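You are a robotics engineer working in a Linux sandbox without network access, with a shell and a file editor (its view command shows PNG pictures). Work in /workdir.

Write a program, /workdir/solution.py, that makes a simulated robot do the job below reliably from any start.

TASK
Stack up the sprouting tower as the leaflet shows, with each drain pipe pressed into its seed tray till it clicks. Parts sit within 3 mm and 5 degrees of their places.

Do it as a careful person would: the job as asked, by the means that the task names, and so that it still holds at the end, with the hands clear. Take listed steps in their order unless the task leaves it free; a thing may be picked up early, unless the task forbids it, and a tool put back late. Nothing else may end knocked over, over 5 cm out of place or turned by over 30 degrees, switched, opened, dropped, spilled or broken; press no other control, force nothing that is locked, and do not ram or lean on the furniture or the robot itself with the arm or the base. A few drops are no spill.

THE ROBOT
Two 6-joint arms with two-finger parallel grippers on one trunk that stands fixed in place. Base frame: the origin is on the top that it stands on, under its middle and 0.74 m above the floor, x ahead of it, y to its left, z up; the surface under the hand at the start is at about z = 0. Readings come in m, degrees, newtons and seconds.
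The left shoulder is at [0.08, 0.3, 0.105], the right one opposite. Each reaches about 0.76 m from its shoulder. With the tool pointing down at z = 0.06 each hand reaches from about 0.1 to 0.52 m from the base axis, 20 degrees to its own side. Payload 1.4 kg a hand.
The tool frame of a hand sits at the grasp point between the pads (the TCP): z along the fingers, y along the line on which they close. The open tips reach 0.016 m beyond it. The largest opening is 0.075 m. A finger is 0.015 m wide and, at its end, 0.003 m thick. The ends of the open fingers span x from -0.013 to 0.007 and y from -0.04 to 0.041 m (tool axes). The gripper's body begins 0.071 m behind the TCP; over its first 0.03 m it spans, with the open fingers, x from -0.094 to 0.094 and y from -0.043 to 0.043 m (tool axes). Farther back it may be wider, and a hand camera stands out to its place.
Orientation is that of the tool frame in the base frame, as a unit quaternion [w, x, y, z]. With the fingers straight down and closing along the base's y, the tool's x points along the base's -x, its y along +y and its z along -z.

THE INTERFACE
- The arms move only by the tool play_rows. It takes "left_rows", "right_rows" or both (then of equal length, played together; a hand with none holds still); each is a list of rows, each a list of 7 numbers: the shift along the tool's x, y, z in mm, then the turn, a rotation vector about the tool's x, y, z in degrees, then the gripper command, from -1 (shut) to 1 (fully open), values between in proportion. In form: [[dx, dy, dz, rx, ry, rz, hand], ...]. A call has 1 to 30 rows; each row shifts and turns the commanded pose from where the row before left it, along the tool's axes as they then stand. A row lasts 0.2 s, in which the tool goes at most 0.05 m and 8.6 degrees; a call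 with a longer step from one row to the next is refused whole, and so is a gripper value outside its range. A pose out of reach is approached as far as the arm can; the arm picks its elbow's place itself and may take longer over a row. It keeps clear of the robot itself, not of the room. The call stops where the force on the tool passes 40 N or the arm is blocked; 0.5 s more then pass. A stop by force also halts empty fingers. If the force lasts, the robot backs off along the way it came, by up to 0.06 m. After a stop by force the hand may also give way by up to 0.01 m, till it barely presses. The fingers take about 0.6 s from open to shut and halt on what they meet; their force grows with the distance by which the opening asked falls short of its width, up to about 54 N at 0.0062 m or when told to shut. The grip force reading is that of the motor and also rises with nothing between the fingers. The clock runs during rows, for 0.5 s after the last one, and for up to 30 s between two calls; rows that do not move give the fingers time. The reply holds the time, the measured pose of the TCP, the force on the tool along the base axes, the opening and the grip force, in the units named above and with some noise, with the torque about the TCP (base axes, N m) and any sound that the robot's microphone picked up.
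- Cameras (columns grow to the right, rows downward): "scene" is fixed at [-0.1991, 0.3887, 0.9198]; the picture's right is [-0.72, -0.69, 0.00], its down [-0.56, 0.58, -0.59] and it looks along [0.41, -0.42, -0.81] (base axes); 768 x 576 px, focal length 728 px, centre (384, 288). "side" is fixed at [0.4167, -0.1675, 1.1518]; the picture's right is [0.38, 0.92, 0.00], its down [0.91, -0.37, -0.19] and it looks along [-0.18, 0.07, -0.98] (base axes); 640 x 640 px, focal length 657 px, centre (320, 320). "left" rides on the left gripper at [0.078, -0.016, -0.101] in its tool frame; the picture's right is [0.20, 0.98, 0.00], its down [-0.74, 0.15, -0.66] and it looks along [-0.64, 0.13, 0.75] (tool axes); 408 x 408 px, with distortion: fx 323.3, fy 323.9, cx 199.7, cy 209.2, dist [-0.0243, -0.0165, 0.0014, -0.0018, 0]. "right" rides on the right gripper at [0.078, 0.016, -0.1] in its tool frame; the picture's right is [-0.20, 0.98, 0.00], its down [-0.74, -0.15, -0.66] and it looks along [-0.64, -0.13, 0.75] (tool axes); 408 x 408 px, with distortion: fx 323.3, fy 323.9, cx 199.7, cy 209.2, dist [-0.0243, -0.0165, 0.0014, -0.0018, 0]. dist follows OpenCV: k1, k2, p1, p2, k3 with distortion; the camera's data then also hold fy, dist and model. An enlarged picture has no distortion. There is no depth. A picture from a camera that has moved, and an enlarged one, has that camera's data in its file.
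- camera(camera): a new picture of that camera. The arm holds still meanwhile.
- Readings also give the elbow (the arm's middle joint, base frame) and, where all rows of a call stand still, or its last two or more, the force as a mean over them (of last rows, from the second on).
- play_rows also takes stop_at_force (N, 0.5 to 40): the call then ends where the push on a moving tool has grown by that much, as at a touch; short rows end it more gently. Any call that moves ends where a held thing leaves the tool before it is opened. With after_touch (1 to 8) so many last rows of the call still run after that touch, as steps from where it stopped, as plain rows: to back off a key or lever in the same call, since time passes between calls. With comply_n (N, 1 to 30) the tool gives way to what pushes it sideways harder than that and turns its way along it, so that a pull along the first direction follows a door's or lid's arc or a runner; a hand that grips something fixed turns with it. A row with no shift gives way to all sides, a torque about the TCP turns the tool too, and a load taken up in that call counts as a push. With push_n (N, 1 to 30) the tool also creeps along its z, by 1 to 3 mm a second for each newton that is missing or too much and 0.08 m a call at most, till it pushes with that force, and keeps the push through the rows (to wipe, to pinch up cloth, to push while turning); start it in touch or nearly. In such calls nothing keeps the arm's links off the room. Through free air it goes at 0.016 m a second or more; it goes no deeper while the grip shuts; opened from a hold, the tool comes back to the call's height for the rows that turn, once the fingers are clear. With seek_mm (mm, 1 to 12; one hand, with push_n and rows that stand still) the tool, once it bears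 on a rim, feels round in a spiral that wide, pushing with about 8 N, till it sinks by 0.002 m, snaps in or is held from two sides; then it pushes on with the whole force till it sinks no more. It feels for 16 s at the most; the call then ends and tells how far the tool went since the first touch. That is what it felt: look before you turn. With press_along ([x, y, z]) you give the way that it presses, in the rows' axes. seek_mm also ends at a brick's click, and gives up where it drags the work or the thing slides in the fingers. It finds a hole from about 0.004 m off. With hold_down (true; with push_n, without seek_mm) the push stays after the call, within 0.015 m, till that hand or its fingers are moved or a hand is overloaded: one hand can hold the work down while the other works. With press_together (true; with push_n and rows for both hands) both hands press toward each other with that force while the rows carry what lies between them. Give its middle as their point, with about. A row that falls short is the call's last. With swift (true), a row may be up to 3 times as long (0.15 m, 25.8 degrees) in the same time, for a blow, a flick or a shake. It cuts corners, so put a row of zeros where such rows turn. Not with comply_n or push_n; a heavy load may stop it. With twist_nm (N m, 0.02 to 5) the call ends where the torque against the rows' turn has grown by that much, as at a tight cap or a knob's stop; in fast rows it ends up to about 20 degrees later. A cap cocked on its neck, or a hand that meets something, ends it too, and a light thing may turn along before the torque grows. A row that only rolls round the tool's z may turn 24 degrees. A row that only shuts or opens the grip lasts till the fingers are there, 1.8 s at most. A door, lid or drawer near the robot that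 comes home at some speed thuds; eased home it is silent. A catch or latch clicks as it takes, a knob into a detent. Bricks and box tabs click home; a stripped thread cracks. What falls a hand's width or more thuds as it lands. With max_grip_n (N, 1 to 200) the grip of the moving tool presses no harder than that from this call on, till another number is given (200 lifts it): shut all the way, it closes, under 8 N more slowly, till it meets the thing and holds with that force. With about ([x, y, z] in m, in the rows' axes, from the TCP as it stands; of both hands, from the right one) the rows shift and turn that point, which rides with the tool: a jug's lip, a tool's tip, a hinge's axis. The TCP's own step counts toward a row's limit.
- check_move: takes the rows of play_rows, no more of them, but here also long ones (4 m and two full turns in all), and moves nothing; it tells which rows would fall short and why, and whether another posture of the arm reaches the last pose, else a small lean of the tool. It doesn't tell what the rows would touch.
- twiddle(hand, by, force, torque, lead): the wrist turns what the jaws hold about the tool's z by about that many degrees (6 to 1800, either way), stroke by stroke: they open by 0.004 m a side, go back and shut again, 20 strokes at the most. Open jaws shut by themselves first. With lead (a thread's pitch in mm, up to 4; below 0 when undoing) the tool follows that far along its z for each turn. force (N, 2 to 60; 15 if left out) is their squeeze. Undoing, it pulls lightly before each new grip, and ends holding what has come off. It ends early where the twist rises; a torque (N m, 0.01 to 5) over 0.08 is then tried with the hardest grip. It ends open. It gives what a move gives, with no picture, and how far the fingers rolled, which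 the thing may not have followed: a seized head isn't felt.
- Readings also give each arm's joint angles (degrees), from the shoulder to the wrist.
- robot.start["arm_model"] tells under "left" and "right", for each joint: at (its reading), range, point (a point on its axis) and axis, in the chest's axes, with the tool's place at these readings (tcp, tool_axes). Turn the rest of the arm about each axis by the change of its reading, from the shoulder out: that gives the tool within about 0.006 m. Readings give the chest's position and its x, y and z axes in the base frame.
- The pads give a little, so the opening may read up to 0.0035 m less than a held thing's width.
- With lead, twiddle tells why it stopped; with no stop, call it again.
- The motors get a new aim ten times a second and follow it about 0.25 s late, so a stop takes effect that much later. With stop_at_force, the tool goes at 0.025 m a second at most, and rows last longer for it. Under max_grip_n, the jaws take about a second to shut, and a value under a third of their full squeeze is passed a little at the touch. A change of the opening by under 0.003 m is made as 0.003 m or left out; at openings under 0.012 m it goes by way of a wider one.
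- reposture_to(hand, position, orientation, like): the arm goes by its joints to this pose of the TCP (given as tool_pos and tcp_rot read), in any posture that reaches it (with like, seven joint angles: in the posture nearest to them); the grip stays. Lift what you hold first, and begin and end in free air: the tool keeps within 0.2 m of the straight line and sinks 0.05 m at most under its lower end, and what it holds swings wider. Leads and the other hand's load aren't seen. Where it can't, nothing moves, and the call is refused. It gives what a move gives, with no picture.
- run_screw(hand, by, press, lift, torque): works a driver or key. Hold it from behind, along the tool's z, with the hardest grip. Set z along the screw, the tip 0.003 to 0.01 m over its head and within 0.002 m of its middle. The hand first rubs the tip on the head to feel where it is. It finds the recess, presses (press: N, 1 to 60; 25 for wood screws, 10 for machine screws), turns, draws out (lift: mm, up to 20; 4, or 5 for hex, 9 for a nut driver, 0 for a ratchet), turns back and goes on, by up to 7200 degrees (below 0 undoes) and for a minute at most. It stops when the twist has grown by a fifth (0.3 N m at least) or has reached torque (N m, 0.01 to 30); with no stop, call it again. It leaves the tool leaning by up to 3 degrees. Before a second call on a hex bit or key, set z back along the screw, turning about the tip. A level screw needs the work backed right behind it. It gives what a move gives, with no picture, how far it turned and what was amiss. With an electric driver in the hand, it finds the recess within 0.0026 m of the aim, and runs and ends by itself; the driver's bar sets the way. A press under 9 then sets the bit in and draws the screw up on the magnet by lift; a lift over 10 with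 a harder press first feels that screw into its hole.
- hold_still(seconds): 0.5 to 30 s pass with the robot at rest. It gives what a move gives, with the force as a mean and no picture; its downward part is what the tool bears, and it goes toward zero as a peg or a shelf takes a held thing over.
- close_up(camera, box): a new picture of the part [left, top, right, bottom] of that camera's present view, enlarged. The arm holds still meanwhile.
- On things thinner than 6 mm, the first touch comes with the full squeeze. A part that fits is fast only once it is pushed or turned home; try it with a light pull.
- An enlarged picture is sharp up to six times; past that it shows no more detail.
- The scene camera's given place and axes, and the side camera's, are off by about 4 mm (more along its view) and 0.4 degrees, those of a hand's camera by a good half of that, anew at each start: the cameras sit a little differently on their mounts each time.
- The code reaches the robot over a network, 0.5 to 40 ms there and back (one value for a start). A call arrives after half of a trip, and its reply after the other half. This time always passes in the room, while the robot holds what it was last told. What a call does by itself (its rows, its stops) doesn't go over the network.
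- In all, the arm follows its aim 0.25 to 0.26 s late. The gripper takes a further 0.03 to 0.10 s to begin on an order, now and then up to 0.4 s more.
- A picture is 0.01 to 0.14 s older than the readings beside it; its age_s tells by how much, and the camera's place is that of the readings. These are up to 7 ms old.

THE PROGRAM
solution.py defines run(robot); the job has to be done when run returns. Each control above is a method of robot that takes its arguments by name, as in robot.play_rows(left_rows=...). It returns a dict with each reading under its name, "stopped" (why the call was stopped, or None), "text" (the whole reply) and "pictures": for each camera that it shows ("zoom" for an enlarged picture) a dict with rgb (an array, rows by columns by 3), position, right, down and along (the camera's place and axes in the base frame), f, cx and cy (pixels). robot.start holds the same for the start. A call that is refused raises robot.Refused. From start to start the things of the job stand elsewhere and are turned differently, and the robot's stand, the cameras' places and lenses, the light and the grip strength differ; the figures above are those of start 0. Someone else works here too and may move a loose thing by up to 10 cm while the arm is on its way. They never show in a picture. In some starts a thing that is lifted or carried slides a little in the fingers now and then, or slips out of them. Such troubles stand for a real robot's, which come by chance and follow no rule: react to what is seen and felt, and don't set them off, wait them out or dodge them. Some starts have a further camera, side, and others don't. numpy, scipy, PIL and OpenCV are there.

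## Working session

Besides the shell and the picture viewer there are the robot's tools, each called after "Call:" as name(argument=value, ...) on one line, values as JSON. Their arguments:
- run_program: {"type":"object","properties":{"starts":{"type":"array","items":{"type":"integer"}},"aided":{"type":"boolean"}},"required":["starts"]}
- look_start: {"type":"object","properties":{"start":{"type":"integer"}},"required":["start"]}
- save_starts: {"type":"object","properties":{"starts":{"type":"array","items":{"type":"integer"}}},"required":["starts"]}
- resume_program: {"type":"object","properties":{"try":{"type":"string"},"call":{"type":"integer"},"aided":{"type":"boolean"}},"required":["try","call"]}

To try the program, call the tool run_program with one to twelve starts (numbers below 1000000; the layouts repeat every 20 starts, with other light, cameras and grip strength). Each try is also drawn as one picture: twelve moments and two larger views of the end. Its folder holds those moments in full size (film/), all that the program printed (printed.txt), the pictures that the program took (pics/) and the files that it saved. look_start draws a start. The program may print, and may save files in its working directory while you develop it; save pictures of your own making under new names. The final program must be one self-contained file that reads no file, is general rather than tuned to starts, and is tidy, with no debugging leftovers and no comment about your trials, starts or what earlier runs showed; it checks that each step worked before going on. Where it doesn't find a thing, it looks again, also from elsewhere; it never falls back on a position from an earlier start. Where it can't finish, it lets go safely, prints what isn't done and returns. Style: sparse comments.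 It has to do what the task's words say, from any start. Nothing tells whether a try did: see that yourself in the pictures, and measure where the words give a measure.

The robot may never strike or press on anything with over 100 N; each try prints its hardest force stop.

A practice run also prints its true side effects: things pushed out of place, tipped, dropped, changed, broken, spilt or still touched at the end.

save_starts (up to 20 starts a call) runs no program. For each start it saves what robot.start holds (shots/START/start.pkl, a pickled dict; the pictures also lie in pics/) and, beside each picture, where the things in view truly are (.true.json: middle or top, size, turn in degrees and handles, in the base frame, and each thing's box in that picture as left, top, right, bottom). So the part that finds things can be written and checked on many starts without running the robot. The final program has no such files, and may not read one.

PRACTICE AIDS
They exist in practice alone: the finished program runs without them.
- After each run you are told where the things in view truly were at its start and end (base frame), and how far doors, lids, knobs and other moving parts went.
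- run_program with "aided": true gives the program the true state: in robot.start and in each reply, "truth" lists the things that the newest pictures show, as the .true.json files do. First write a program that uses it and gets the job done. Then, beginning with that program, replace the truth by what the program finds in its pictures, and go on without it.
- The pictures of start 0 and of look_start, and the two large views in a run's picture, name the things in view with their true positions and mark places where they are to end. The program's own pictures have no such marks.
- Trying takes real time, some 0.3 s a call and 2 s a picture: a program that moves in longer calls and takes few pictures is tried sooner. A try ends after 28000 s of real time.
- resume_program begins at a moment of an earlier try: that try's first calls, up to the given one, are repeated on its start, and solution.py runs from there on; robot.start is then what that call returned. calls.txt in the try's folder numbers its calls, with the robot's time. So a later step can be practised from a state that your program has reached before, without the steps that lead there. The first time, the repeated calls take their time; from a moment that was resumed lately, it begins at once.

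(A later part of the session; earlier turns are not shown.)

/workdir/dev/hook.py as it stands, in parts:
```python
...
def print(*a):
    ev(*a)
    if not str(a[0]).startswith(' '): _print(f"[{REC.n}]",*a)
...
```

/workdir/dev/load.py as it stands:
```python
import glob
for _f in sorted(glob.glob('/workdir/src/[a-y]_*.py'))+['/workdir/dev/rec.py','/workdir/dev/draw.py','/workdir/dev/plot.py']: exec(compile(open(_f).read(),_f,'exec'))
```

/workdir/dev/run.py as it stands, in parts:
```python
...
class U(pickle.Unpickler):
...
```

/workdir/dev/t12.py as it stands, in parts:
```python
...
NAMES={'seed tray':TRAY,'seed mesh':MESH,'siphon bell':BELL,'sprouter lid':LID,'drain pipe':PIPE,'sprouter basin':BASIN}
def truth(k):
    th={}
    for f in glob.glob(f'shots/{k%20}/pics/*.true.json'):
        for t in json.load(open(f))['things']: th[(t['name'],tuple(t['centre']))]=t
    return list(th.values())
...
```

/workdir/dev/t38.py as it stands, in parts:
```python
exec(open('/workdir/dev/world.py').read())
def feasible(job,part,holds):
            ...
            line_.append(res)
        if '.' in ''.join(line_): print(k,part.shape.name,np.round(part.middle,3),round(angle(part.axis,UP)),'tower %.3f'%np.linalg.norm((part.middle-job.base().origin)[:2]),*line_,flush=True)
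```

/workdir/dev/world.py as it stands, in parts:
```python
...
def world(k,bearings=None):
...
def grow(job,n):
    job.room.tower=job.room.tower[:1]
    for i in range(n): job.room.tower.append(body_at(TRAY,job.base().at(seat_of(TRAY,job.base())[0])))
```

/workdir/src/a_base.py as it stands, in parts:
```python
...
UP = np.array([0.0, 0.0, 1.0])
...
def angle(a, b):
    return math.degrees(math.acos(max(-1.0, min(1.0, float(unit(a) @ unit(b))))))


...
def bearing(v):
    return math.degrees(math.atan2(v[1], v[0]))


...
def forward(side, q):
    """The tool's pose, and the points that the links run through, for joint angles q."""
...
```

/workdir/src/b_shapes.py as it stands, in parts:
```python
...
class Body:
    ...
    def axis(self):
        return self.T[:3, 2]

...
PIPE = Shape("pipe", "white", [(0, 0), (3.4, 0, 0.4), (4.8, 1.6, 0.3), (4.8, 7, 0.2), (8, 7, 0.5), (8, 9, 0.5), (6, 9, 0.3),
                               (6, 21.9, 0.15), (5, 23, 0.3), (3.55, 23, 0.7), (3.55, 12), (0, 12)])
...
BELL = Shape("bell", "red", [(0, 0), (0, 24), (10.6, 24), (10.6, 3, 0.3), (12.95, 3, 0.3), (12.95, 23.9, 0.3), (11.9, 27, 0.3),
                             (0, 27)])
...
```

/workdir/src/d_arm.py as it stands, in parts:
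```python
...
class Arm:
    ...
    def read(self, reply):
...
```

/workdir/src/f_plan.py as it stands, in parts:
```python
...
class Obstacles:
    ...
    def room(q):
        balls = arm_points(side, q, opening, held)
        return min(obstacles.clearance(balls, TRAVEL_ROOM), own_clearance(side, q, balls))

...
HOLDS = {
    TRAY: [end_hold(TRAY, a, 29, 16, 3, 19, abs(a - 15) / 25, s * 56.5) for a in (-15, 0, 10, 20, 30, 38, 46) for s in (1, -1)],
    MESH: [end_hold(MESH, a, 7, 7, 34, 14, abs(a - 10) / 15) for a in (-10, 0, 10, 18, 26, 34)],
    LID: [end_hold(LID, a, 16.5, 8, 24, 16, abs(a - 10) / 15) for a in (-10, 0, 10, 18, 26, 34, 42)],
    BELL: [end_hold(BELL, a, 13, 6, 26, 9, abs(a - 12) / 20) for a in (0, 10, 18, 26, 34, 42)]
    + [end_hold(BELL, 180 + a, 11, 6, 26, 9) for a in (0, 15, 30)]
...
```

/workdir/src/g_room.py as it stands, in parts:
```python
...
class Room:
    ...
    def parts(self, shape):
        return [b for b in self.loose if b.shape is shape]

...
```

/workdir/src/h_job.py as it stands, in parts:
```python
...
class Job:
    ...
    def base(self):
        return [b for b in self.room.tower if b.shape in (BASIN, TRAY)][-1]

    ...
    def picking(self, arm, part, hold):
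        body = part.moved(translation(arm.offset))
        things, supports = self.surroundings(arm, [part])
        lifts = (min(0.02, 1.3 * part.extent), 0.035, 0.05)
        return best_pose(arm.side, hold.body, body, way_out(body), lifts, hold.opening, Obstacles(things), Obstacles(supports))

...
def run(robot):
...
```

Call:
run_program(starts=[2,3,4,5,8,9,10,11,12,13], aided=true)

```text
start 2: the program ran to its end; ended at 58 s after 52 calls; force stops 0; side effects: none; picture: runs/012_start2/film.png
truly, at the start (base frame, m): sprouter basin middle [0.267, -0.064, 0.023], turned -176.0 degrees; seed tray middle [0.263, 0.244, 0.032], turned 30.0 degrees; seed mesh middle [0.376, -0.213, 0.017], turned -13.0 degrees; siphon bell middle [0.21, 0.137, 0.022], turned -90.0 degrees; seed tray middle [0.447, 0.256, 0.031], turned 71.0 degrees; seed mesh middle [0.376, -0.434, 0.017], turned -139.0 degrees; siphon bell middle [0.21, 0.093, 0.022], turned -90.0 degrees; seed tray middle [0.387, 0.093, 0.032], turned -90.0 degrees; seed mesh middle [0.181, -0.39, 0.017], turned 104.0 degrees; siphon bell middle [0.21, 0.049, 0.022], turned -90.0 degrees; sprouter lid middle [0.234, -0.246, 0.024], turned -91.0 degrees; drain pipe middle [0.27, 0.137, 0.022], turned -90.0 degrees; drain pipe middle [0.276, 0.072, 0.015], turned 136.0 degrees; drain pipe middle [0.256, 0.015, 0.007], turned -94.0 degrees; sprouting tower mesh board middle [0.306, -0.319, 0.004], turned -91.0 degrees; sprouting tower tray board middle [0.315, 0.165, 0.009], turned -90.0 degrees
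truly, at the end (base frame, m): sprouter basin middle [0.267, -0.064, 0.023], turned -176.0 degrees; seed tray middle [0.263, 0.244, 0.032], turned 30.0 degrees; seed mesh middle [0.376, -0.213, 0.017], turned -13.0 degrees; siphon bell middle [0.21, 0.137, 0.022], turned -90.0 degrees; seed tray middle [0.447, 0.256, 0.031], turned 71.0 degrees; seed mesh middle [0.376, -0.434, 0.017], turned -139.0 degrees; siphon bell middle [0.21, 0.093, 0.022], turned -90.0 degrees; seed tray middle [0.387, 0.093, 0.032], turned -90.0 degrees; seed mesh middle [0.181, -0.39, 0.017], turned 104.0 degrees; siphon bell middle [0.21, 0.049, 0.022], turned -90.0 degrees; sprouter lid middle [0.234, -0.246, 0.024], turned -91.0 degrees; drain pipe middle [0.27, 0.137, 0.022], turned -90.0 degrees; drain pipe middle [0.276, 0.072, 0.015], turned 136.0 degrees; drain pipe middle [0.256, 0.015, 0.007], turned -94.0 degrees; label feeder middle [0.276, 0.59, 0.038], turned -90.0 degrees; sprouting tower mesh board middle [0.306, -0.319, 0.004], turned -91.0 degrees
missing [] ['leaflet', 'tray board', 'mesh board'] [0.0004, 0.0004]
cpu 10

start 3: the program ran to its end; ended at 47 s after 49 calls; force stops 0; side effects: none; picture: runs/012_start3/film.png
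truly, at the start (base frame, m): sprouter basin middle [0.282, -0.119, 0.023], turned -101.0 degrees; seed tray middle [0.314, 0.204, 0.032], turned -178.0 degrees; seed mesh middle [0.437, -0.303, 0.017], turned -90.0 degrees; siphon bell middle [0.26, 0.087, 0.022], turned -90.0 degrees; seed tray middle [0.477, 0.237, 0.03], turned -8.0 degrees; seed mesh middle [0.454, -0.462, 0.017], turned 86.0 degrees; siphon bell middle [0.26, 0.043, 0.022], turned -90.0 degrees; seed tray middle [0.437, 0.043, 0.032], turned -90.0 degrees; seed mesh middle [0.261, -0.457, 0.017], turned 107.0 degrees; siphon bell middle [0.26, -0.001, 0.022], turned -90.0 degrees; sprouter lid middle [0.222, -0.303, 0.023], turned -163.0 degrees; drain pipe middle [0.32, 0.087, 0.022], turned -90.0 degrees; drain pipe middle [0.411, 0.139, 0.015], turned 32.0 degrees; drain pipe middle [0.355, -0.064, 0.008], turned 90.0 degrees; sprouting tower mesh board middle [0.365, -0.375, 0.004], turned -90.0 degrees; sprouting tower tray board middle [0.365, 0.115, 0.009], turned -90.0 degrees
truly, at the end (base frame, m): sprouter basin middle [0.282, -0.119, 0.023], turned -101.0 degrees; seed tray middle [0.314, 0.204, 0.032], turned -178.0 degrees; seed mesh middle [0.437, -0.303, 0.017], turned -90.0 degrees; siphon bell middle [0.26, 0.087, 0.022], turned -90.0 degrees; seed tray middle [0.477, 0.237, 0.03], turned -8.0 degrees; seed mesh middle [0.454, -0.462, 0.017], turned 86.0 degrees; siphon bell middle [0.26, 0.043, 0.022], turned -90.0 degrees; seed tray middle [0.437, 0.043, 0.032], turned -90.0 degrees; seed mesh middle [0.261, -0.457, 0.017], turned 107.0 degrees; siphon bell middle [0.26, -0.001, 0.022], turned -90.0 degrees; sprouter lid middle [0.222, -0.303, 0.023], turned -163.0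 degrees; drain pipe middle [0.32, 0.087, 0.022], turned -90.0 degrees; drain pipe middle [0.411, 0.139, 0.015], turned 32.0 degrees; drain pipe middle [0.355, -0.064, 0.008], turned 90.0 degrees; sprouting tower mesh board middle [0.365, -0.375, 0.004], turned -90.0 degrees
missing [] ['leaflet', 'tray board', 'mesh board'] [0.0004, 0.0004]
cpu 14

start 4: the program ran to its end; ended at 63 s after 48 calls; force stops 0; side effects: none; picture: runs/012_start4/film.png
truly, at the start (base frame, m): sprouter basin middle [0.318, -0.132, 0.023], turned -29.0 degrees; seed tray middle [0.306, 0.222, 0.032], turned -174.0 degrees; seed mesh middle [0.397, -0.296, 0.017], turned -88.0 degrees; siphon bell middle [0.26, 0.087, 0.022], turned -90.0 degrees; seed tray middle [0.49, 0.214, 0.03], turned -62.0 degrees; seed mesh middle [0.423, -0.475, 0.017], turned -58.0 degrees; siphon bell middle [0.26, 0.043, 0.022], turned -90.0 degrees; seed tray middle [0.437, 0.043, 0.032], turned -90.0 degrees; seed mesh middle [0.248, -0.514, 0.016], turned 83.0 degrees; siphon bell middle [0.26, -0.001, 0.022], turned -90.0 degrees; sprouter lid middle [0.236, -0.324, 0.024], turned -162.0 degrees; drain pipe middle [0.222, 0.051, 0.01], turned 151.0 degrees; drain pipe middle [0.335, 0.133, 0.015], turned 131.0 degrees; drain pipe middle [0.32, -0.001, 0.022], turned -90.0 degrees; sprouting tower mesh board middle [0.327, -0.37, 0.004], turned -88.0 degrees; sprouting tower tray board middle [0.365, 0.115, 0.009], turned -90.0 degrees
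truly, at the end (base frame, m): sprouter basin middle [0.318, -0.132, 0.023], turned -29.0 degrees; seed tray middle [0.306, 0.222, 0.032], turned -174.0 degrees; seed mesh middle [0.397, -0.296, 0.017], turned -88.0 degrees; siphon bell middle [0.26, 0.087, 0.022], turned -90.0 degrees; seed tray middle [0.49, 0.214, 0.03], turned -62.0 degrees; seed mesh middle [0.423, -0.475, 0.017], turned -58.0 degrees; siphon bell middle [0.26, 0.043, 0.022], turned -90.0 degrees; seed tray middle [0.437, 0.043, 0.032], turned -90.0 degrees; seed mesh middle [0.248, -0.514, 0.016], turned 83.0 degrees; siphon bell middle [0.26, -0.001, 0.022], turned -90.0 degrees; sprouter lid middle [0.236, -0.324, 0.024], turned -162.0 degrees; drain pipe middle [0.222, 0.051, 0.01], turned 151.0 degrees; drain pipe middle [0.335, 0.133, 0.015], turned 131.0 degrees; drain pipe middle [0.32, -0.001, 0.022], turned -90.0 degrees; lemon curd jar middle [0.015, 0.535, 0.022], turned -90.0 degrees; sprouting tower mesh board middle [0.327, -0.37, 0.004], turned -88.0 degrees
missing [] ['leaflet', 'tray board', 'mesh board'] [0.0004, 0.0004]
cpu 11

start 5: the program ran to its end; ended at 46 s after 50 calls; force stops 0; side effects: none; picture: runs/012_start5/film.png
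truly, at the start (base frame, m): sprouter basin middle [0.365, -0.12, 0.023], turned -42.0 degrees; seed tray middle [0.266, 0.244, 0.03], turned -78.0 degrees; seed mesh middle [0.407, -0.302, 0.017], turned -88.0 degrees; siphon bell middle [0.293, 0.105, 0.022], turned 75.0 degrees; seed tray middle [0.473, 0.193, 0.032], turned -96.0 degrees; seed mesh middle [0.461, -0.496, 0.017], turned 39.0 degrees; siphon bell middle [0.26, 0.043, 0.022], turned -90.0 degrees; seed tray middle [0.437, 0.043, 0.032], turned -90.0 degrees; seed mesh middle [0.266, -0.47, 0.017], turned 88.0 degrees; siphon bell middle [0.26, -0.001, 0.022], turned -90.0 degrees; sprouter lid middle [0.23, -0.315, 0.024], turned -12.0 degrees; drain pipe middle [0.337, 0.08, 0.015], turned -34.0 degrees; drain pipe middle [0.202, 0.153, 0.007], turned -117.0 degrees; drain pipe middle [0.348, 0.119, 0.015], turned -88.0 degrees; sprouting tower mesh board middle [0.338, -0.377, 0.004], turned -88.0 degrees; sprouting tower tray board middle [0.365, 0.115, 0.009], turned -90.0 degrees
truly, at the end (base frame, m): sprouter basin middle [0.365, -0.12, 0.023], turned -42.0 degrees; seed tray middle [0.266, 0.244, 0.03], turned -78.0 degrees; seed mesh middle [0.407, -0.302, 0.017], turned -88.0 degrees; siphon bell middle [0.293, 0.105, 0.022], turned 75.0 degrees; seed tray middle [0.473, 0.193, 0.032], turned -96.0 degrees; seed mesh middle [0.461, -0.496, 0.017], turned 39.0 degrees; siphon bell middle [0.26, 0.043, 0.022], turned -90.0 degrees; seed tray middle [0.437, 0.043, 0.032], turned -90.0 degrees; seed mesh middle [0.266, -0.47, 0.017], turned 88.0 degrees; siphon bell middle [0.26, -0.001, 0.022], turned -90.0 degrees; sprouter lid middle [0.23, -0.315, 0.024], turned -12.0 degrees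; drain pipe middle [0.337, 0.08, 0.015], turned -34.0 degrees; drain pipe middle [0.202, 0.153, 0.007], turned -117.0 degrees; drain pipe middle [0.348, 0.119, 0.015], turned -88.0 degrees; pepper relish jar middle [0.097, 0.535, 0.022], turned -99.0 degrees; melon jam jar middle [0.097, 0.615, 0.022], turned -81.0 degrees
missing [] ['leaflet', 'tray board', 'mesh board'] [0.0004, 0.0004]
cpu 15

start 8: the program ran to its end; ended at 142 s after 107 calls; force stops 0; side effects: none; picture: runs/012_start8/film.png
truly, at the start (base frame, m): sprouter basin middle [0.344, -0.181, 0.023], turned -120.0 degrees; seed tray middle [0.263, 0.17, 0.031], turned -56.0 degrees; seed mesh middle [0.405, -0.387, 0.017], turned 64.0 degrees; siphon bell middle [0.392, 0.108, 0.022], turned 85.0 degrees; seed tray middle [0.508, 0.136, 0.031], turned -93.0 degrees; seed mesh middle [0.446, -0.547, 0.017], turned 143.0 degrees; siphon bell middle [0.26, -0.007, 0.022], turned -90.0 degrees; seed tray middle [0.437, -0.007, 0.032], turned -90.0 degrees; seed mesh middle [0.221, -0.56, 0.016], turned 18.0 degrees; siphon bell middle [0.233, -0.051, 0.022], turned -120.0 degrees; sprouter lid middle [0.238, -0.386, 0.024], turned -40.0 degrees; drain pipe middle [0.296, -0.032, 0.015], turned -172.0 degrees; drain pipe middle [0.209, -0.036, 0.007], turned -21.0 degrees; drain pipe middle [0.338, -0.033, 0.015], turned 179.0 degrees; sprouting tower mesh board middle [0.356, -0.436, 0.004], turned -90.0 degrees; label feeder middle [0.326, 0.49, 0.038], turned -90.0 degrees
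truly, at the end (base frame, m): sprouter basin middle [0.344, -0.181, 0.023], turned -120.0 degrees; seed tray middle [0.263, 0.17, 0.031], turned -56.0 degrees; seed mesh middle [0.405, -0.387, 0.017], turned 64.0 degrees; siphon bell middle [0.392, 0.108, 0.022], turned 85.0 degrees; seed tray middle [0.508, 0.136, 0.031], turned -93.0 degrees; seed mesh middle [0.446, -0.547, 0.017], turned 143.0 degrees; siphon bell middle [0.26, -0.007, 0.022], turned -90.0 degrees; seed tray middle [0.437, -0.007, 0.032], turned -90.0 degrees; seed mesh middle [0.221, -0.56, 0.016], turned 18.0 degrees; siphon bell middle [0.233, -0.051, 0.022], turned -120.0 degrees; sprouter lid middle [0.238, -0.386, 0.024], turned -40.0 degrees; drain pipe middle [0.296, -0.032, 0.015], turned -172.0 degrees; drain pipe middle [0.209, -0.036, 0.007], turned -21.0 degrees; drain pipe middle [0.338, -0.033, 0.015], turned 179.0 degrees; sprouting tower tray board middle [0.365, 0.065, 0.009], turned -90.0 degrees; sprouting tower mesh board middle [0.356, -0.436, 0.004], turned -90.0 degrees
missing [] ['leaflet', 'tray board', 'mesh board'] [0.005, 0.0004]
cpu 28

start 9: the program ran to its end; ended at 51 s after 45 calls; force stops 0; side effects: none; picture: runs/012_start9/film.png
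truly, at the start (base frame, m): sprouter basin middle [0.328, -0.061, 0.023], turned -80.0 degrees; seed tray middle [0.224, 0.268, 0.029], turned -122.0 degrees; seed mesh middle [0.427, -0.239, 0.017], turned -89.0 degrees; siphon bell middle [0.26, 0.137, 0.022], turned -90.0 degrees; seed tray middle [0.444, 0.276, 0.032], turned -106.0 degrees; seed mesh middle [0.41, -0.433, 0.017], turned 7.0 degrees; siphon bell middle [0.233, 0.092, 0.022], turned -68.0 degrees; seed tray middle [0.437, 0.093, 0.032], turned -90.0 degrees; seed mesh middle [0.229, -0.43, 0.017], turned -122.0 degrees; siphon bell middle [0.267, 0.043, 0.022], turned 158.0 degrees; sprouter lid middle [0.283, -0.241, 0.024], turned -89.0 degrees; drain pipe middle [0.352, 0.11, 0.015], turned -111.0 degrees; drain pipe middle [0.32, 0.093, 0.022], turned -90.0 degrees; drain pipe middle [0.32, 0.049, 0.022], turned -90.0 degrees; sprouting tower mesh board middle [0.356, -0.312, 0.004], turned -89.0 degrees; sprouting tower tray board middle [0.365, 0.165, 0.009], turned -90.0 degrees
truly, at the end (base frame, m): sprouter basin middle [0.328, -0.061, 0.023], turned -80.0 degrees; seed tray middle [0.224, 0.268, 0.029], turned -122.0 degrees; seed mesh middle [0.427, -0.239, 0.017], turned -89.0 degrees; siphon bell middle [0.26, 0.137, 0.022], turned -90.0 degrees; seed tray middle [0.444, 0.276, 0.032], turned -106.0 degrees; seed mesh middle [0.41, -0.433, 0.017], turned 7.0 degrees; siphon bell middle [0.233, 0.092, 0.022], turned -68.0 degrees; seed tray middle [0.437, 0.093, 0.032], turned -90.0 degrees; seed mesh middle [0.229, -0.43, 0.017], turned -122.0 degrees; siphon bell middle [0.267, 0.043, 0.022], turned 158.0 degrees; sprouter lid middle [0.283, -0.241, 0.024], turned -89.0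 degrees; drain pipe middle [0.352, 0.11, 0.015], turned -111.0 degrees; drain pipe middle [0.32, 0.093, 0.022], turned -90.0 degrees; drain pipe middle [0.32, 0.049, 0.022], turned -90.0 degrees; berry jam jar middle [0.179, 0.585, 0.022], turned -81.0 degrees; address label middle [0.3, 0.59, 0.075], turned -90.0 degrees
missing [] ['leaflet', 'tray board', 'mesh board'] [0.0004, 0.0004]
cpu 10

start 10: the program ran to its end; ended at 53 s after 49 calls; force stops 0; side effects: none; picture: runs/012_start10/film.png
truly, at the start (base frame, m): sprouter basin middle [0.321, -0.118, 0.023], turned 58.0 degrees; seed tray middle [0.232, 0.251, 0.029], turned -159.0 degrees; seed mesh middle [0.437, -0.303, 0.017], turned -90.0 degrees; siphon bell middle [0.276, 0.11, 0.022], turned -133.0 degrees; seed tray middle [0.492, 0.23, 0.029], turned 133.0 degrees; seed mesh middle [0.488, -0.491, 0.017], turned 162.0 degrees; siphon bell middle [0.26, 0.043, 0.022], turned -90.0 degrees; seed tray middle [0.437, 0.043, 0.032], turned -90.0 degrees; seed mesh middle [0.283, -0.504, 0.017], turned 38.0 degrees; siphon bell middle [0.26, -0.001, 0.022], turned -90.0 degrees; sprouter lid middle [0.245, -0.335, 0.024], turned 60.0 degrees; drain pipe middle [0.295, 0.058, 0.015], turned -121.0 degrees; drain pipe middle [0.339, 0.045, 0.015], turned -38.0 degrees; drain pipe middle [0.219, 0.156, 0.012], turned 172.0 degrees; sprouting tower mesh board middle [0.365, -0.375, 0.004], turned -90.0 degrees; sprouting tower tray board middle [0.365, 0.115, 0.009], turned -90.0 degrees
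truly, at the end (base frame, m): sprouter basin middle [0.321, -0.118, 0.023], turned 58.0 degrees; seed tray middle [0.232, 0.251, 0.029], turned -159.0 degrees; seed mesh middle [0.437, -0.303, 0.017], turned -90.0 degrees; siphon bell middle [0.276, 0.11, 0.022], turned -133.0 degrees; seed tray middle [0.492, 0.23, 0.029], turned 133.0 degrees; seed mesh middle [0.488, -0.491, 0.017], turned 162.0 degrees; siphon bell middle [0.26, 0.043, 0.022], turned -90.0 degrees; seed tray middle [0.437, 0.043, 0.032], turned -90.0 degrees; seed mesh middle [0.283, -0.504, 0.017], turned 38.0 degrees; siphon bell middle [0.26, -0.001, 0.022], turned -90.0 degrees; sprouter lid middle [0.245, -0.335, 0.024], turned 60.0 degrees; drain pipe middle [0.295, 0.058, 0.015], turned -121.0 degrees; drain pipe middle [0.339, 0.045, 0.015], turned -38.0 degrees; drain pipe middle [0.219, 0.156, 0.012], turned 172.0 degrees; address label middle [0.3, 0.54, 0.075], turned -90.0 degrees; label feeder middle [0.326, 0.54, 0.038], turned -90.0 degrees
missing [] ['leaflet', 'tray board', 'mesh board'] [0.0004, 0.0004]
cpu 10

start 11: the program ran to its end; ended at 78 s after 56 calls; force stops 0; side effects: none; picture: runs/012_start11/film.png
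truly, at the start (base frame, m): sprouter basin middle [0.318, -0.169, 0.023], turned 111.0 degrees; seed tray middle [0.247, 0.199, 0.032], turned 9.0 degrees; seed mesh middle [0.384, -0.346, 0.017], turned -92.0 degrees; siphon bell middle [0.23, 0.055, 0.022], turned -81.0 degrees; seed tray middle [0.387, 0.137, 0.032], turned -90.0 degrees; seed mesh middle [0.385, -0.539, 0.017], turned -51.0 degrees; siphon bell middle [0.269, 0.103, 0.022], turned -64.0 degrees; seed tray middle [0.387, -0.007, 0.032], turned -90.0 degrees; seed mesh middle [0.236, -0.485, 0.017], turned -92.0 degrees; siphon bell middle [0.22, -0.027, 0.022], turned -96.0 degrees; sprouter lid middle [0.24, -0.341, 0.024], turned -92.0 degrees; drain pipe middle [0.294, 0.059, 0.016], turned 129.0 degrees; drain pipe middle [0.17, -0.029, 0.007], turned 152.0 degrees; drain pipe middle [0.288, -0.059, 0.016], turned -142.0 degrees; sprouting tower mesh board middle [0.31, -0.415, 0.004], turned -92.0 degrees; sprouting tower leaflet middle [0.573, -0.178, 0.133], turned -90.0 degrees
truly, at the end (base frame, m): sprouter basin middle [0.318, -0.169, 0.023], turned 111.0 degrees; seed tray middle [0.247, 0.199, 0.032], turned 9.0 degrees; seed mesh middle [0.384, -0.346, 0.017], turned -92.0 degrees; siphon bell middle [0.23, 0.055, 0.022], turned -81.0 degrees; seed tray middle [0.387, 0.137, 0.032], turned -90.0 degrees; seed mesh middle [0.385, -0.539, 0.017], turned -51.0 degrees; siphon bell middle [0.269, 0.103, 0.022], turned -64.0 degrees; seed tray middle [0.387, -0.007, 0.032], turned -90.0 degrees; seed mesh middle [0.236, -0.485, 0.017], turned -92.0 degrees; siphon bell middle [0.22, -0.027, 0.022], turned -96.0 degrees; sprouter lid middle [0.24, -0.341, 0.024], turned -92.0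 degrees; drain pipe middle [0.294, 0.059, 0.016], turned 129.0 degrees; drain pipe middle [0.17, -0.029, 0.007], turned 152.0 degrees; drain pipe middle [0.288, -0.059, 0.016], turned -142.0 degrees; pepper relish jar middle [0.047, 0.485, 0.022], turned -99.0 degrees; berry jam jar middle [0.129, 0.485, 0.022], turned -81.0 degrees
missing [] ['leaflet', 'tray board', 'mesh board'] [0.0004, 0.0004]
cpu 11

start 12: the program ran to its end; ended at 43 s after 42 calls; force stops 0; side effects: none; picture: runs/012_start12/film.png
truly, at the start (base frame, m): sprouter basin middle [0.301, -0.141, 0.023], turned -82.0 degrees; seed tray middle [0.236, 0.216, 0.03], turned -38.0 degrees; seed mesh middle [0.402, -0.302, 0.017], turned 152.0 degrees; siphon bell middle [0.242, 0.084, 0.022], turned -95.0 degrees; seed tray middle [0.479, 0.179, 0.031], turned -166.0 degrees; seed mesh middle [0.461, -0.5, 0.017], turned -66.0 degrees; siphon bell middle [0.238, 0.04, 0.022], turned -95.0 degrees; seed tray middle [0.414, 0.023, 0.032], turned -95.0 degrees; seed mesh middle [0.258, -0.52, 0.016], turned -157.0 degrees; siphon bell middle [0.234, -0.004, 0.022], turned -95.0 degrees; sprouter lid middle [0.251, -0.371, 0.024], turned 98.0 degrees; drain pipe middle [0.28, 0.058, 0.015], turned -139.0 degrees; drain pipe middle [0.374, 0.131, 0.015], turned -15.0 degrees; drain pipe middle [0.293, -0.009, 0.022], turned -95.0 degrees; sprouting tower mesh board middle [0.365, -0.375, 0.004], turned -90.0 degrees; sprouting tower tray board middle [0.349, 0.102, 0.009], turned -95.0 degrees
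truly, at the end (base frame, m): sprouter basin middle [0.301, -0.141, 0.023], turned -82.0 degrees; seed tray middle [0.236, 0.216, 0.03], turned -38.0 degrees; seed mesh middle [0.402, -0.302, 0.017], turned 152.0 degrees; siphon bell middle [0.242, 0.084, 0.022], turned -95.0 degrees; seed tray middle [0.479, 0.179, 0.031], turned -166.0 degrees; seed mesh middle [0.461, -0.5, 0.017], turned -66.0 degrees; siphon bell middle [0.238, 0.04, 0.022], turned -95.0 degrees; seed tray middle [0.414, 0.023, 0.032], turned -95.0 degrees; seed mesh middle [0.258, -0.52, 0.016], turned -157.0 degrees; siphon bell middle [0.234, -0.004, 0.022], turned -95.0 degrees; sprouter lid middle [0.251, -0.371, 0.024], turned 98.0 degrees; drain pipe middle [0.28, 0.058, 0.015], turned -139.0 degrees; drain pipe middle [0.374, 0.131, 0.015], turned -15.0 degrees; drain pipe middle [0.293, -0.009, 0.022], turned -95.0 degrees; pepper relish jar middle [0.097, 0.535, 0.022], turned -99.0 degrees; berry jam jar middle [0.179, 0.535, 0.022], turned -81.0 degrees
missing [] ['leaflet', 'tray board', 'mesh board'] [0.0004, 0.0004]
cpu 10

start 13: the program ran to its end; ended at 55 s after 49 calls; force stops 0; side effects: none; picture: runs/012_start13/film.png
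truly, at the start (base frame, m): sprouter basin middle [0.349, -0.117, 0.023], turned -99.0 degrees; seed tray middle [0.305, 0.21, 0.032], turned 128.0 degrees; seed mesh middle [0.437, -0.303, 0.017], turned -90.0 degrees; siphon bell middle [0.258, 0.079, 0.022], turned -90.0 degrees; seed tray middle [0.473, 0.21, 0.031], turned 164.0 degrees; seed mesh middle [0.446, -0.499, 0.017], turned -22.0 degrees; siphon bell middle [0.249, 0.039, 0.022], turned -179.0 degrees; seed tray middle [0.436, 0.036, 0.032], turned -90.0 degrees; seed mesh middle [0.266, -0.503, 0.017], turned -135.0 degrees; siphon bell middle [0.259, -0.009, 0.022], turned -90.0 degrees; sprouter lid middle [0.259, -0.294, 0.024], turned 44.0 degrees; drain pipe middle [0.318, 0.079, 0.022], turned -90.0 degrees; drain pipe middle [0.354, 0.044, 0.015], turned -65.0 degrees; drain pipe middle [0.319, -0.009, 0.022], turned -90.0 degrees; sprouting tower mesh board middle [0.365, -0.375, 0.004], turned -90.0 degrees; sprouting tower tray board middle [0.363, 0.108, 0.009], turned -90.0 degrees
truly, at the end (base frame, m): sprouter basin middle [0.349, -0.117, 0.023], turned -99.0 degrees; seed tray middle [0.305, 0.21, 0.032], turned 128.0 degrees; seed mesh middle [0.437, -0.303, 0.017], turned -90.0 degrees; siphon bell middle [0.258, 0.079, 0.022], turned -90.0 degrees; seed tray middle [0.473, 0.21, 0.031], turned 164.0 degrees; seed mesh middle [0.446, -0.499, 0.017], turned -22.0 degrees; siphon bell middle [0.249, 0.039, 0.022], turned -179.0 degrees; seed tray middle [0.436, 0.036, 0.032], turned -90.0 degrees; seed mesh middle [0.266, -0.503, 0.017], turned -135.0 degrees; siphon bell middle [0.259, -0.009, 0.022], turned -90.0 degrees; sprouter lid middle [0.259, -0.294, 0.024],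 turned 44.0 degrees; drain pipe middle [0.318, 0.079, 0.022], turned -90.0 degrees; drain pipe middle [0.354, 0.044, 0.015], turned -65.0 degrees; drain pipe middle [0.319, -0.009, 0.022], turned -90.0 degrees; label feeder middle [0.326, 0.54, 0.038], turned -90.0 degrees; sprouting tower mesh board middle [0.365, -0.375, 0.004], turned -90.0 degrees
missing [] ['leaflet', 'tray board', 'mesh board'] [0.0004, 0.0004]
cpu 12
```

Call:
run_program(starts=[14,15,16,17,18,19], aided=true)

```text
start 14: the program ran to its end; ended at 54 s after 50 calls; force stops 0; side effects: none; picture: runs/013_start14/film.png
truly, at the start (base frame, m): sprouter basin middle [0.374, -0.069, 0.023], turned 148.0 degrees; seed tray middle [0.258, 0.243, 0.032], turned 89.0 degrees; seed mesh middle [0.437, -0.253, 0.017], turned -90.0 degrees; siphon bell middle [0.26, 0.137, 0.022], turned -90.0 degrees; seed tray middle [0.474, 0.265, 0.031], turned 59.0 degrees; seed mesh middle [0.495, -0.442, 0.017], turned -7.0 degrees; siphon bell middle [0.26, 0.093, 0.022], turned -90.0 degrees; seed tray middle [0.437, 0.093, 0.032], turned -90.0 degrees; seed mesh middle [0.262, -0.47, 0.016], turned -137.0 degrees; siphon bell middle [0.26, 0.049, 0.022], turned -90.0 degrees; sprouter lid middle [0.305, -0.243, 0.024], turned 99.0 degrees; drain pipe middle [0.297, 0.052, 0.015], turned -61.0 degrees; drain pipe middle [0.208, 0.15, 0.012], turned -161.0 degrees; drain pipe middle [0.353, 0.054, 0.015], turned 13.0 degrees; sprouting tower mesh board middle [0.365, -0.325, 0.004], turned -90.0 degrees; sprouting tower tray board middle [0.365, 0.165, 0.009], turned -90.0 degrees
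truly, at the end (base frame, m): sprouter basin middle [0.374, -0.069, 0.023], turned 148.0 degrees; seed tray middle [0.258, 0.243, 0.032], turned 89.0 degrees; seed mesh middle [0.437, -0.253, 0.017], turned -90.0 degrees; siphon bell middle [0.26, 0.137, 0.022], turned -90.0 degrees; seed tray middle [0.474, 0.265, 0.031], turned 59.0 degrees; seed mesh middle [0.495, -0.442, 0.017], turned -7.0 degrees; siphon bell middle [0.26, 0.093, 0.022], turned -90.0 degrees; seed tray middle [0.437, 0.093, 0.032], turned -90.0 degrees; seed mesh middle [0.262, -0.47, 0.016], turned -137.0 degrees; siphon bell middle [0.26, 0.049, 0.022], turned -90.0 degrees; sprouter lid middle [0.305, -0.243, 0.024], turned 99.0 degrees; drain pipe middle [0.297, 0.052, 0.015], turned -61.0 degrees; drain pipe middle [0.208, 0.15, 0.012], turned -161.0 degrees; drain pipe middle [0.353, 0.054, 0.015], turned 13.0 degrees; sprouting tower mesh board middle [0.365, -0.325, 0.004], turned -90.0 degrees
missing [] ['leaflet', 'tray board', 'mesh board'] [0.0004, 0.0004]
cpu 13

start 15: the program ran to its end; ended at 52 s after 45 calls; force stops 0; side effects: none; picture: runs/013_start15/film.png
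truly, at the start (base frame, m): sprouter basin middle [0.359, -0.114, 0.023], turned -86.0 degrees; seed tray middle [0.245, 0.228, 0.03], turned -174.0 degrees; seed mesh middle [0.437, -0.303, 0.017], turned -90.0 degrees; siphon bell middle [0.286, 0.135, 0.022], turned -173.0 degrees; seed tray middle [0.444, 0.254, 0.032], turned -105.0 degrees; seed mesh middle [0.509, -0.457, 0.016], turned 77.0 degrees; siphon bell middle [0.212, 0.041, 0.013], turned -90.0 degrees; seed tray middle [0.437, 0.043, 0.032], turned -90.0 degrees; seed mesh middle [0.234, -0.473, 0.017], turned 90.0 degrees; siphon bell middle [0.214, -0.001, 0.013], turned -90.0 degrees; sprouter lid middle [0.259, -0.276, 0.024], turned 60.0 degrees; drain pipe middle [0.345, 0.075, 0.015], turned -26.0 degrees; drain pipe middle [0.448, 0.124, 0.015], turned -51.0 degrees; drain pipe middle [0.397, 0.157, 0.015], turned 74.0 degrees; sprouting tower mesh board middle [0.365, -0.375, 0.004], turned -90.0 degrees; sprouting tower tray board middle [0.365, 0.115, 0.009], turned -90.0 degrees
truly, at the end (base frame, m): sprouter basin middle [0.359, -0.114, 0.023], turned -86.0 degrees; seed tray middle [0.245, 0.228, 0.03], turned -174.0 degrees; seed mesh middle [0.437, -0.303, 0.017], turned -90.0 degrees; siphon bell middle [0.286, 0.135, 0.022], turned -173.0 degrees; seed tray middle [0.444, 0.254, 0.032], turned -105.0 degrees; seed mesh middle [0.509, -0.457, 0.016], turned 77.0 degrees; siphon bell middle [0.212, 0.041, 0.013], turned -90.0 degrees; seed tray middle [0.437, 0.043, 0.032], turned -90.0 degrees; seed mesh middle [0.234, -0.473, 0.017], turned 90.0 degrees; siphon bell middle [0.214, -0.001, 0.013], turned -90.0 degrees; sprouter lid middle [0.259, -0.276, 0.024], turned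 60.0 degrees; drain pipe middle [0.345, 0.075, 0.015], turned -26.0 degrees; drain pipe middle [0.448, 0.124, 0.015], turned -51.0 degrees; drain pipe middle [0.397, 0.157, 0.015], turned 74.0 degrees; lemon curd jar middle [0.015, 0.535, 0.022], turned -90.0 degrees; sprouting tower mesh board middle [0.365, -0.375, 0.004], turned -90.0 degrees
missing [] ['leaflet', 'tray board', 'mesh board'] [0.0004, 0.0004]
cpu 10

start 16: the program ran to its end; ended at 43 s after 43 calls; force stops 0; side effects: none; picture: runs/013_start16/film.png
truly, at the start (base frame, m): sprouter basin middle [0.321, -0.112, 0.023], turned 171.0 degrees; seed tray middle [0.266, 0.2, 0.032], turned 167.0 degrees; seed mesh middle [0.416, -0.297, 0.017], turned -95.0 degrees; siphon bell middle [0.26, 0.087, 0.022], turned -90.0 degrees; seed tray middle [0.442, 0.218, 0.032], turned -91.0 degrees; seed mesh middle [0.467, -0.478, 0.016], turned -83.0 degrees; siphon bell middle [0.236, 0.045, 0.022], turned 2.0 degrees; seed tray middle [0.437, 0.043, 0.032], turned -90.0 degrees; seed mesh middle [0.239, -0.479, 0.017], turned 2.0 degrees; siphon bell middle [0.28, -0.013, 0.022], turned -169.0 degrees; sprouter lid middle [0.272, -0.284, 0.024], turned -95.0 degrees; drain pipe middle [0.32, 0.087, 0.022], turned -90.0 degrees; drain pipe middle [0.32, 0.043, 0.022], turned -90.0 degrees; drain pipe middle [0.284, 0.035, 0.016], turned -127.0 degrees; sprouting tower mesh board middle [0.338, -0.362, 0.004], turned -95.0 degrees; sprouting tower tray board middle [0.365, 0.115, 0.009], turned -90.0 degrees
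truly, at the end (base frame, m): sprouter basin middle [0.321, -0.112, 0.023], turned 171.0 degrees; seed tray middle [0.266, 0.2, 0.032], turned 167.0 degrees; seed mesh middle [0.416, -0.297, 0.017], turned -95.0 degrees; siphon bell middle [0.26, 0.087, 0.022], turned -90.0 degrees; seed tray middle [0.442, 0.218, 0.032], turned -91.0 degrees; seed mesh middle [0.467, -0.478, 0.016], turned -83.0 degrees; siphon bell middle [0.236, 0.045, 0.022], turned 2.0 degrees; seed tray middle [0.437, 0.043, 0.032], turned -90.0 degrees; seed mesh middle [0.239, -0.479, 0.017], turned 2.0 degrees; siphon bell middle [0.28, -0.013, 0.022], turned -169.0 degrees; sprouter lid middle [0.272, -0.284, 0.024], turned -95.0 degrees; drain pipe middle [0.32, 0.087, 0.022], turned -90.0 degrees; drain pipe middle [0.32, 0.043, 0.022], turned -90.0 degrees; drain pipe middle [0.284, 0.035, 0.016], turned -127.0 degrees; berry jam jar middle [0.179, 0.535, 0.022], turned -81.0 degrees; address label middle [0.3, 0.54, 0.075], turned -90.0 degrees
missing [] ['leaflet', 'tray board', 'mesh board'] [0.0004, 0.0004]
cpu 10

start 17: the program ran to its end; ended at 59 s after 48 calls; force stops 0; side effects: none; picture: runs/013_start17/film.png
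truly, at the start (base frame, m): sprouter basin middle [0.242, -0.172, 0.023], turned 127.0 degrees; seed tray middle [0.231, 0.178, 0.029], turned -56.0 degrees; seed mesh middle [0.437, -0.353, 0.017], turned -90.0 degrees; siphon bell middle [0.275, 0.038, 0.022], turned 69.0 degrees; seed tray middle [0.437, 0.137, 0.032], turned -90.0 degrees; seed mesh middle [0.482, -0.564, 0.017], turned -133.0 degrees; siphon bell middle [0.204, 0.048, 0.013], turned -98.0 degrees; seed tray middle [0.437, -0.007, 0.032], turned -90.0 degrees; seed mesh middle [0.293, -0.497, 0.017], turned -90.0 degrees; siphon bell middle [0.272, -0.045, 0.022], turned -122.0 degrees; sprouter lid middle [0.233, -0.341, 0.024], turned -1.0 degrees; drain pipe middle [0.32, 0.037, 0.022], turned -90.0 degrees; drain pipe middle [0.323, 0.014, 0.015], turned -115.0 degrees; drain pipe middle [0.354, -0.062, 0.015], turned -85.0 degrees; sprouting tower mesh board middle [0.365, -0.425, 0.004], turned -90.0 degrees; label feeder middle [0.326, 0.49, 0.038], turned -90.0 degrees
truly, at the end (base frame, m): sprouter basin middle [0.242, -0.172, 0.023], turned 127.0 degrees; seed tray middle [0.231, 0.178, 0.029], turned -56.0 degrees; seed mesh middle [0.437, -0.353, 0.017], turned -90.0 degrees; siphon bell middle [0.275, 0.038, 0.022], turned 69.0 degrees; seed tray middle [0.437, 0.137, 0.032], turned -90.0 degrees; seed mesh middle [0.482, -0.564, 0.017], turned -133.0 degrees; siphon bell middle [0.204, 0.048, 0.013], turned -98.0 degrees; seed tray middle [0.437, -0.007, 0.032], turned -90.0 degrees; seed mesh middle [0.293, -0.497, 0.017], turned -90.0 degrees; siphon bell middle [0.272, -0.045, 0.022], turned -122.0 degrees; sprouter lid middle [0.233, -0.341, 0.024], turned -1.0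 degrees; drain pipe middle [0.32, 0.037, 0.022], turned -90.0 degrees; drain pipe middle [0.323, 0.014, 0.015], turned -115.0 degrees; drain pipe middle [0.354, -0.062, 0.015], turned -85.0 degrees; plum jam jar middle [0.179, 0.565, 0.022], turned -90.0 degrees; pepper relish jar middle [0.097, 0.485, 0.022], turned -99.0 degrees
missing [] ['leaflet', 'tray board', 'mesh board'] [0.0004, 0.0004]
cpu 10

start 18: the program ran to its end; ended at 30 s after 36 calls; force stops 0; side effects: none; picture: runs/013_start18/film.png
truly, at the start (base frame, m): sprouter basin middle [0.304, -0.073, 0.023], turned 132.0 degrees; seed tray middle [0.264, 0.302, 0.03], turned 147.0 degrees; seed mesh middle [0.437, -0.253, 0.017], turned -90.0 degrees; siphon bell middle [0.27, 0.188, 0.022], turned -142.0 degrees; seed tray middle [0.466, 0.31, 0.029], turned -146.0 degrees; seed mesh middle [0.449, -0.418, 0.017], turned -133.0 degrees; siphon bell middle [0.233, 0.099, 0.022], turned -90.0 degrees; seed tray middle [0.437, 0.093, 0.032], turned -90.0 degrees; seed mesh middle [0.256, -0.41, 0.017], turned 35.0 degrees; siphon bell middle [0.26, 0.049, 0.022], turned -90.0 degrees; sprouter lid middle [0.293, -0.253, 0.024], turned -90.0 degrees; drain pipe middle [0.326, 0.116, 0.016], turned -136.0 degrees; drain pipe middle [0.32, 0.093, 0.022], turned -90.0 degrees; drain pipe middle [0.32, 0.049, 0.022], turned -90.0 degrees; sprouting tower mesh board middle [0.365, -0.325, 0.004], turned -90.0 degrees; sprouting tower tray board middle [0.365, 0.165, 0.009], turned -90.0 degrees
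truly, at the end (base frame, m): sprouter basin middle [0.304, -0.073, 0.023], turned 132.0 degrees; seed tray middle [0.264, 0.302, 0.03], turned 147.0 degrees; seed mesh middle [0.437, -0.253, 0.017], turned -90.0 degrees; siphon bell middle [0.27, 0.188, 0.022], turned -142.0 degrees; seed tray middle [0.466, 0.31, 0.029], turned -146.0 degrees; seed mesh middle [0.449, -0.418, 0.017], turned -133.0 degrees; siphon bell middle [0.233, 0.099, 0.022], turned -90.0 degrees; seed tray middle [0.437, 0.093, 0.032], turned -90.0 degrees; seed mesh middle [0.256, -0.41, 0.017], turned 35.0 degrees; siphon bell middle [0.26, 0.049, 0.022], turned -90.0 degrees; sprouter lid middle [0.293, -0.253, 0.024], turned -90.0 degrees; drain pipe middle [0.326, 0.116, 0.016], turned -136.0 degrees; drain pipe middle [0.32, 0.093, 0.022], turned -90.0 degrees; drain pipe middle [0.32, 0.049, 0.022], turned -90.0 degrees; address label middle [0.3, 0.59, 0.075], turned -90.0 degrees; label feeder middle [0.326, 0.59, 0.038], turned -90.0 degrees
missing [] ['leaflet', 'tray board', 'mesh board'] [0.0004, 0.0004]
cpu 10

start 19: the program ran to its end; ended at 51 s after 43 calls; force stops 0; side effects: none; picture: runs/013_start19/film.png
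truly, at the start (base frame, m): sprouter basin middle [0.304, -0.128, 0.023], turned -80.0 degrees; seed tray middle [0.277, 0.262, 0.03], turned 179.0 degrees; seed mesh middle [0.418, -0.282, 0.017], turned -100.0 degrees; siphon bell middle [0.276, 0.122, 0.022], turned 67.0 degrees; seed tray middle [0.486, 0.252, 0.029], turned 72.0 degrees; seed mesh middle [0.475, -0.52, 0.016], turned -47.0 degrees; siphon bell middle [0.26, 0.043, 0.022], turned -90.0 degrees; seed tray middle [0.437, 0.043, 0.032], turned -90.0 degrees; seed mesh middle [0.251, -0.459, 0.017], turned 27.0 degrees; siphon bell middle [0.26, -0.001, 0.022], turned -90.0 degrees; sprouter lid middle [0.222, -0.293, 0.023], turned -171.0 degrees; drain pipe middle [0.345, 0.127, 0.015], turned 96.0 degrees; drain pipe middle [0.357, 0.08, 0.015], turned -4.0 degrees; drain pipe middle [0.306, -0.013, 0.015], turned -147.0 degrees; sprouting tower mesh board middle [0.365, -0.375, 0.004], turned -90.0 degrees; sprouting tower tray board middle [0.365, 0.115, 0.009], turned -90.0 degrees
truly, at the end (base frame, m): sprouter basin middle [0.304, -0.128, 0.023], turned -80.0 degrees; seed tray middle [0.277, 0.262, 0.03], turned 179.0 degrees; seed mesh middle [0.418, -0.282, 0.017], turned -100.0 degrees; siphon bell middle [0.276, 0.122, 0.022], turned 67.0 degrees; seed tray middle [0.486, 0.252, 0.029], turned 72.0 degrees; seed mesh middle [0.475, -0.52, 0.016], turned -47.0 degrees; siphon bell middle [0.26, 0.043, 0.022], turned -90.0 degrees; seed tray middle [0.437, 0.043, 0.032], turned -90.0 degrees; seed mesh middle [0.251, -0.459, 0.017], turned 27.0 degrees; siphon bell middle [0.26, -0.001, 0.022], turned -90.0 degrees; sprouter lid middle [0.222, -0.293, 0.023], turned -171.0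 degrees; drain pipe middle [0.345, 0.127, 0.015], turned 96.0 degrees; drain pipe middle [0.357, 0.08, 0.015], turned -4.0 degrees; drain pipe middle [0.306, -0.013, 0.015], turned -147.0 degrees; address label middle [0.3, 0.54, 0.075], turned -90.0 degrees; sprouting tower mesh board middle [0.365, -0.375, 0.004], turned -90.0 degrees
missing [] ['leaflet', 'tray board', 'mesh board'] [0.0004, 0.0004]
cpu 10
```

```bash
cd /workdir && cat >> dev/world.py <<'EOF'
_t=truth;exec(open('/workdir/dev/run.py').read().split('\n',1)[1]);truth=_t
def mapped(k):
    src={0:'011_start20',1:'011_start21',6:'011_start26',7:'011_start27'}.get(k)
    if src: f=sorted(glob.glob(f'/workdir/runs/{src}/state/*.pkl'),key=lambda f:int(os.path.basename(f)[:-4]))[0]
    else: f=glob.glob(f'/workdir/runs/01[23]_start{k}/state/0.pkl')[0]
    job=U(open(f,'rb')).load()
    for a in job.arms: a.q=job.rest[a];a.T=forward(a.side,a.q)[0];a.offset=np.zeros(3)
    return job
EOF
cat > dev/t39.py <<'EOF'
exec(open('/workdir/dev/world.py').read())
def feasible(job,part,holds):
    r=''
    for h in holds:
        for arm in job.arms:
            if job.picking(arm,part,h)[1] is not None: r+=f'{HOLDS[part.shape].index(h)}{arm.side[0]} '
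        if r.count(' ')>3: break
    return r or '-- '
ims=[]
for k in range(int(sys.argv[1]),20,2):
    job=mapped(k);T=truth(k)
    for part in job.room.parts(PIPE)+job.room.parts(BELL):
        lying=abs(part.axis[2])<0.8
        t=min((t for t in T if NAMES.get(t['name']) is part.shape),key=lambda t:np.linalg.norm(t['centre']-part.middle))
        line_=[]
        for n in (0,1,3):
            grow(job,n)
            hs=[h for h in HOLDS[part.shape] if (60<angle(h.body.axis,UP)<135)==lying or not lying]
            line_.append(feasible(job,part,hs))
        if min(l.count(' ') for l in line_)<4 or abs(angle(part.axis,UP)-t['tilt'])>8: print(k,part.shape.name,np.round(part.middle,3),round(angle(part.axis,UP)),t['tilt'],round(bearing(part.axis)),'tower %.3f'%np.linalg.norm((part.middle-job.base().origin)[:2]),'|'.join(line_),flush=True)
EOF
python3 dev/t39.py 0 > /tmp/a.txt & python3 dev/t39.py 1 > /tmp/b.txt; wait; cat /tmp/a.txt /tmp/b.txt
```

```text
2 pipe [0.269 0.076 0.016] 98 98 -142 tower 0.135 -- |-- |-- 
2 pipe [0.249 0.019 0.007] 98 98 168 tower 0.079 -- |-- |-- 
4 bell [0.257 0.094 0.022] 95 0 -55 tower 0.225 9r 10r 11r 12l 12r |9r 10r 11r 12l 12r |9r 10r 11r 12l 12r 
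6 pipe [ 0.344 -0.016  0.016] 99 98 28 tower 0.131 16l 17l 18l 19l |18l 19l 20l 20r |19l 20r 
8 pipe [ 0.343 -0.026  0.015] 99 98 118 tower 0.147 15r 16r 17l 17r |17l 17r 18l 18r |19l 19r 
10 pipe [0.343 0.051 0.016] 99 98 -99 tower 0.164 15l 20l |15l 20l |15l 20l 
10 pipe [0.299 0.065 0.016] 98 98 -60 tower 0.178 16r 17r 18r 19r |16r 17r 18r 20l |16r 17r 20l 
12 pipe [0.383 0.127 0.016] 99 98 -76 tower 0.283 18r 19r 20l |18r 19r 20l |18r 19r 20l 
14 pipe [0.361 0.057 0.015] 99 98 74 tower 0.124 16l 17l 18l 20r |18l 20r |-- 
14 pipe [0.305 0.055 0.016] 98 98 0 tower 0.142 20l 20r |20l 20r |20l 20r 
18 pipe [0.328 0.112 0.015] 99 99 -136 tower 0.190 -- |-- |-- 
1 pipe [0.356 0.03  0.016] 99 98 95 tower 0.167 16l 17l 18l 19l |17l 18l 19l 20r |18l 19l 
1 pipe [0.294 0.051 0.015] 99 98 88 tower 0.176 16l 17l 18l 20r |16l 17l 18l 20r |16l 17l 18l 
3 pipe [ 0.349 -0.066  0.008] 99 99 9 tower 0.092 20l 20r |-- |-- 
3 pipe [0.405 0.135 0.016] 98 98 93 tower 0.288 19l 20l |19l 20l |19l 20l 
5 pipe [0.338 0.078 0.016] 98 98 28 tower 0.201 -- |-- |-- 
5 pipe [0.349 0.117 0.015] 98 98 -27 tower 0.239 16r 20l 20r |16r 20l 20r |16r 20l 20r 
7 pipe [0.34  0.039 0.016] 99 98 -123 tower 0.146 -- |-- |-- 
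7 pipe [0.325 0.004 0.019] 1 0 -58 tower 0.112 0l 0r 1l 1r |0l 0r 1l 1r |0r 1r 2r 
9 pipe [0.362 0.104 0.016] 99 98 -172 tower 0.174 19l 19r |19l 19r |19l 19r 
9 pipe [0.331 0.042 0.02 ] 0 0 134 tower 0.110 0l 0r 1l 1r |0l 0r 1l 1r |0r 1r 2r 
11 pipe [ 0.283 -0.065  0.016] 99 99 -142 tower 0.114 19l 19r |-- |-- 
11 pipe [ 0.165 -0.034  0.008] 98 98 -90 tower 0.204 -- |-- |-- 
13 pipe [0.349 0.042 0.016] 99 98 -4 tower 0.161 15r |15r |15r 
13 pipe [ 0.314 -0.011  0.02 ] 0 0 -92 tower 0.112 0l 0r 1l 1r |0l 0r 1l 1r |0r 1r 2r 
15 pipe [0.451 0.128 0.015] 99 98 9 tower 0.253 -- |-- |-- 
15 pipe [0.4   0.162 0.015] 98 98 135 tower 0.273 16l 17l 18l |16l 17l 18l |16l 17l 18l 
15 pipe [0.348 0.081 0.016] 99 98 -88 tower 0.189 18r 19r |18r |-- 
15 bell [0.217 0.048 0.013] 90 90 179 tower 0.212 -- |-- |-- 
15 bell [0.219 0.006 0.014] 92 90 -179 tower 0.181 11l 11r |11l 11r |11l 11r 
17 pipe [ 0.356 -0.063  0.016] 99 98 -145 tower 0.158 18l 18r 19l 19r |20l |20l 
17 pipe [0.326 0.012 0.015] 99 98 -176 tower 0.203 -- |-- |-- 
19 pipe [ 0.316 -0.024  0.015] 100 100 -91 tower 0.117 -- |-- |-- 
19 pipe [0.366 0.071 0.015] 98 98 -65 tower 0.217 16r 18r 20l |16r 18r 20l |16r 18r 20l 
```

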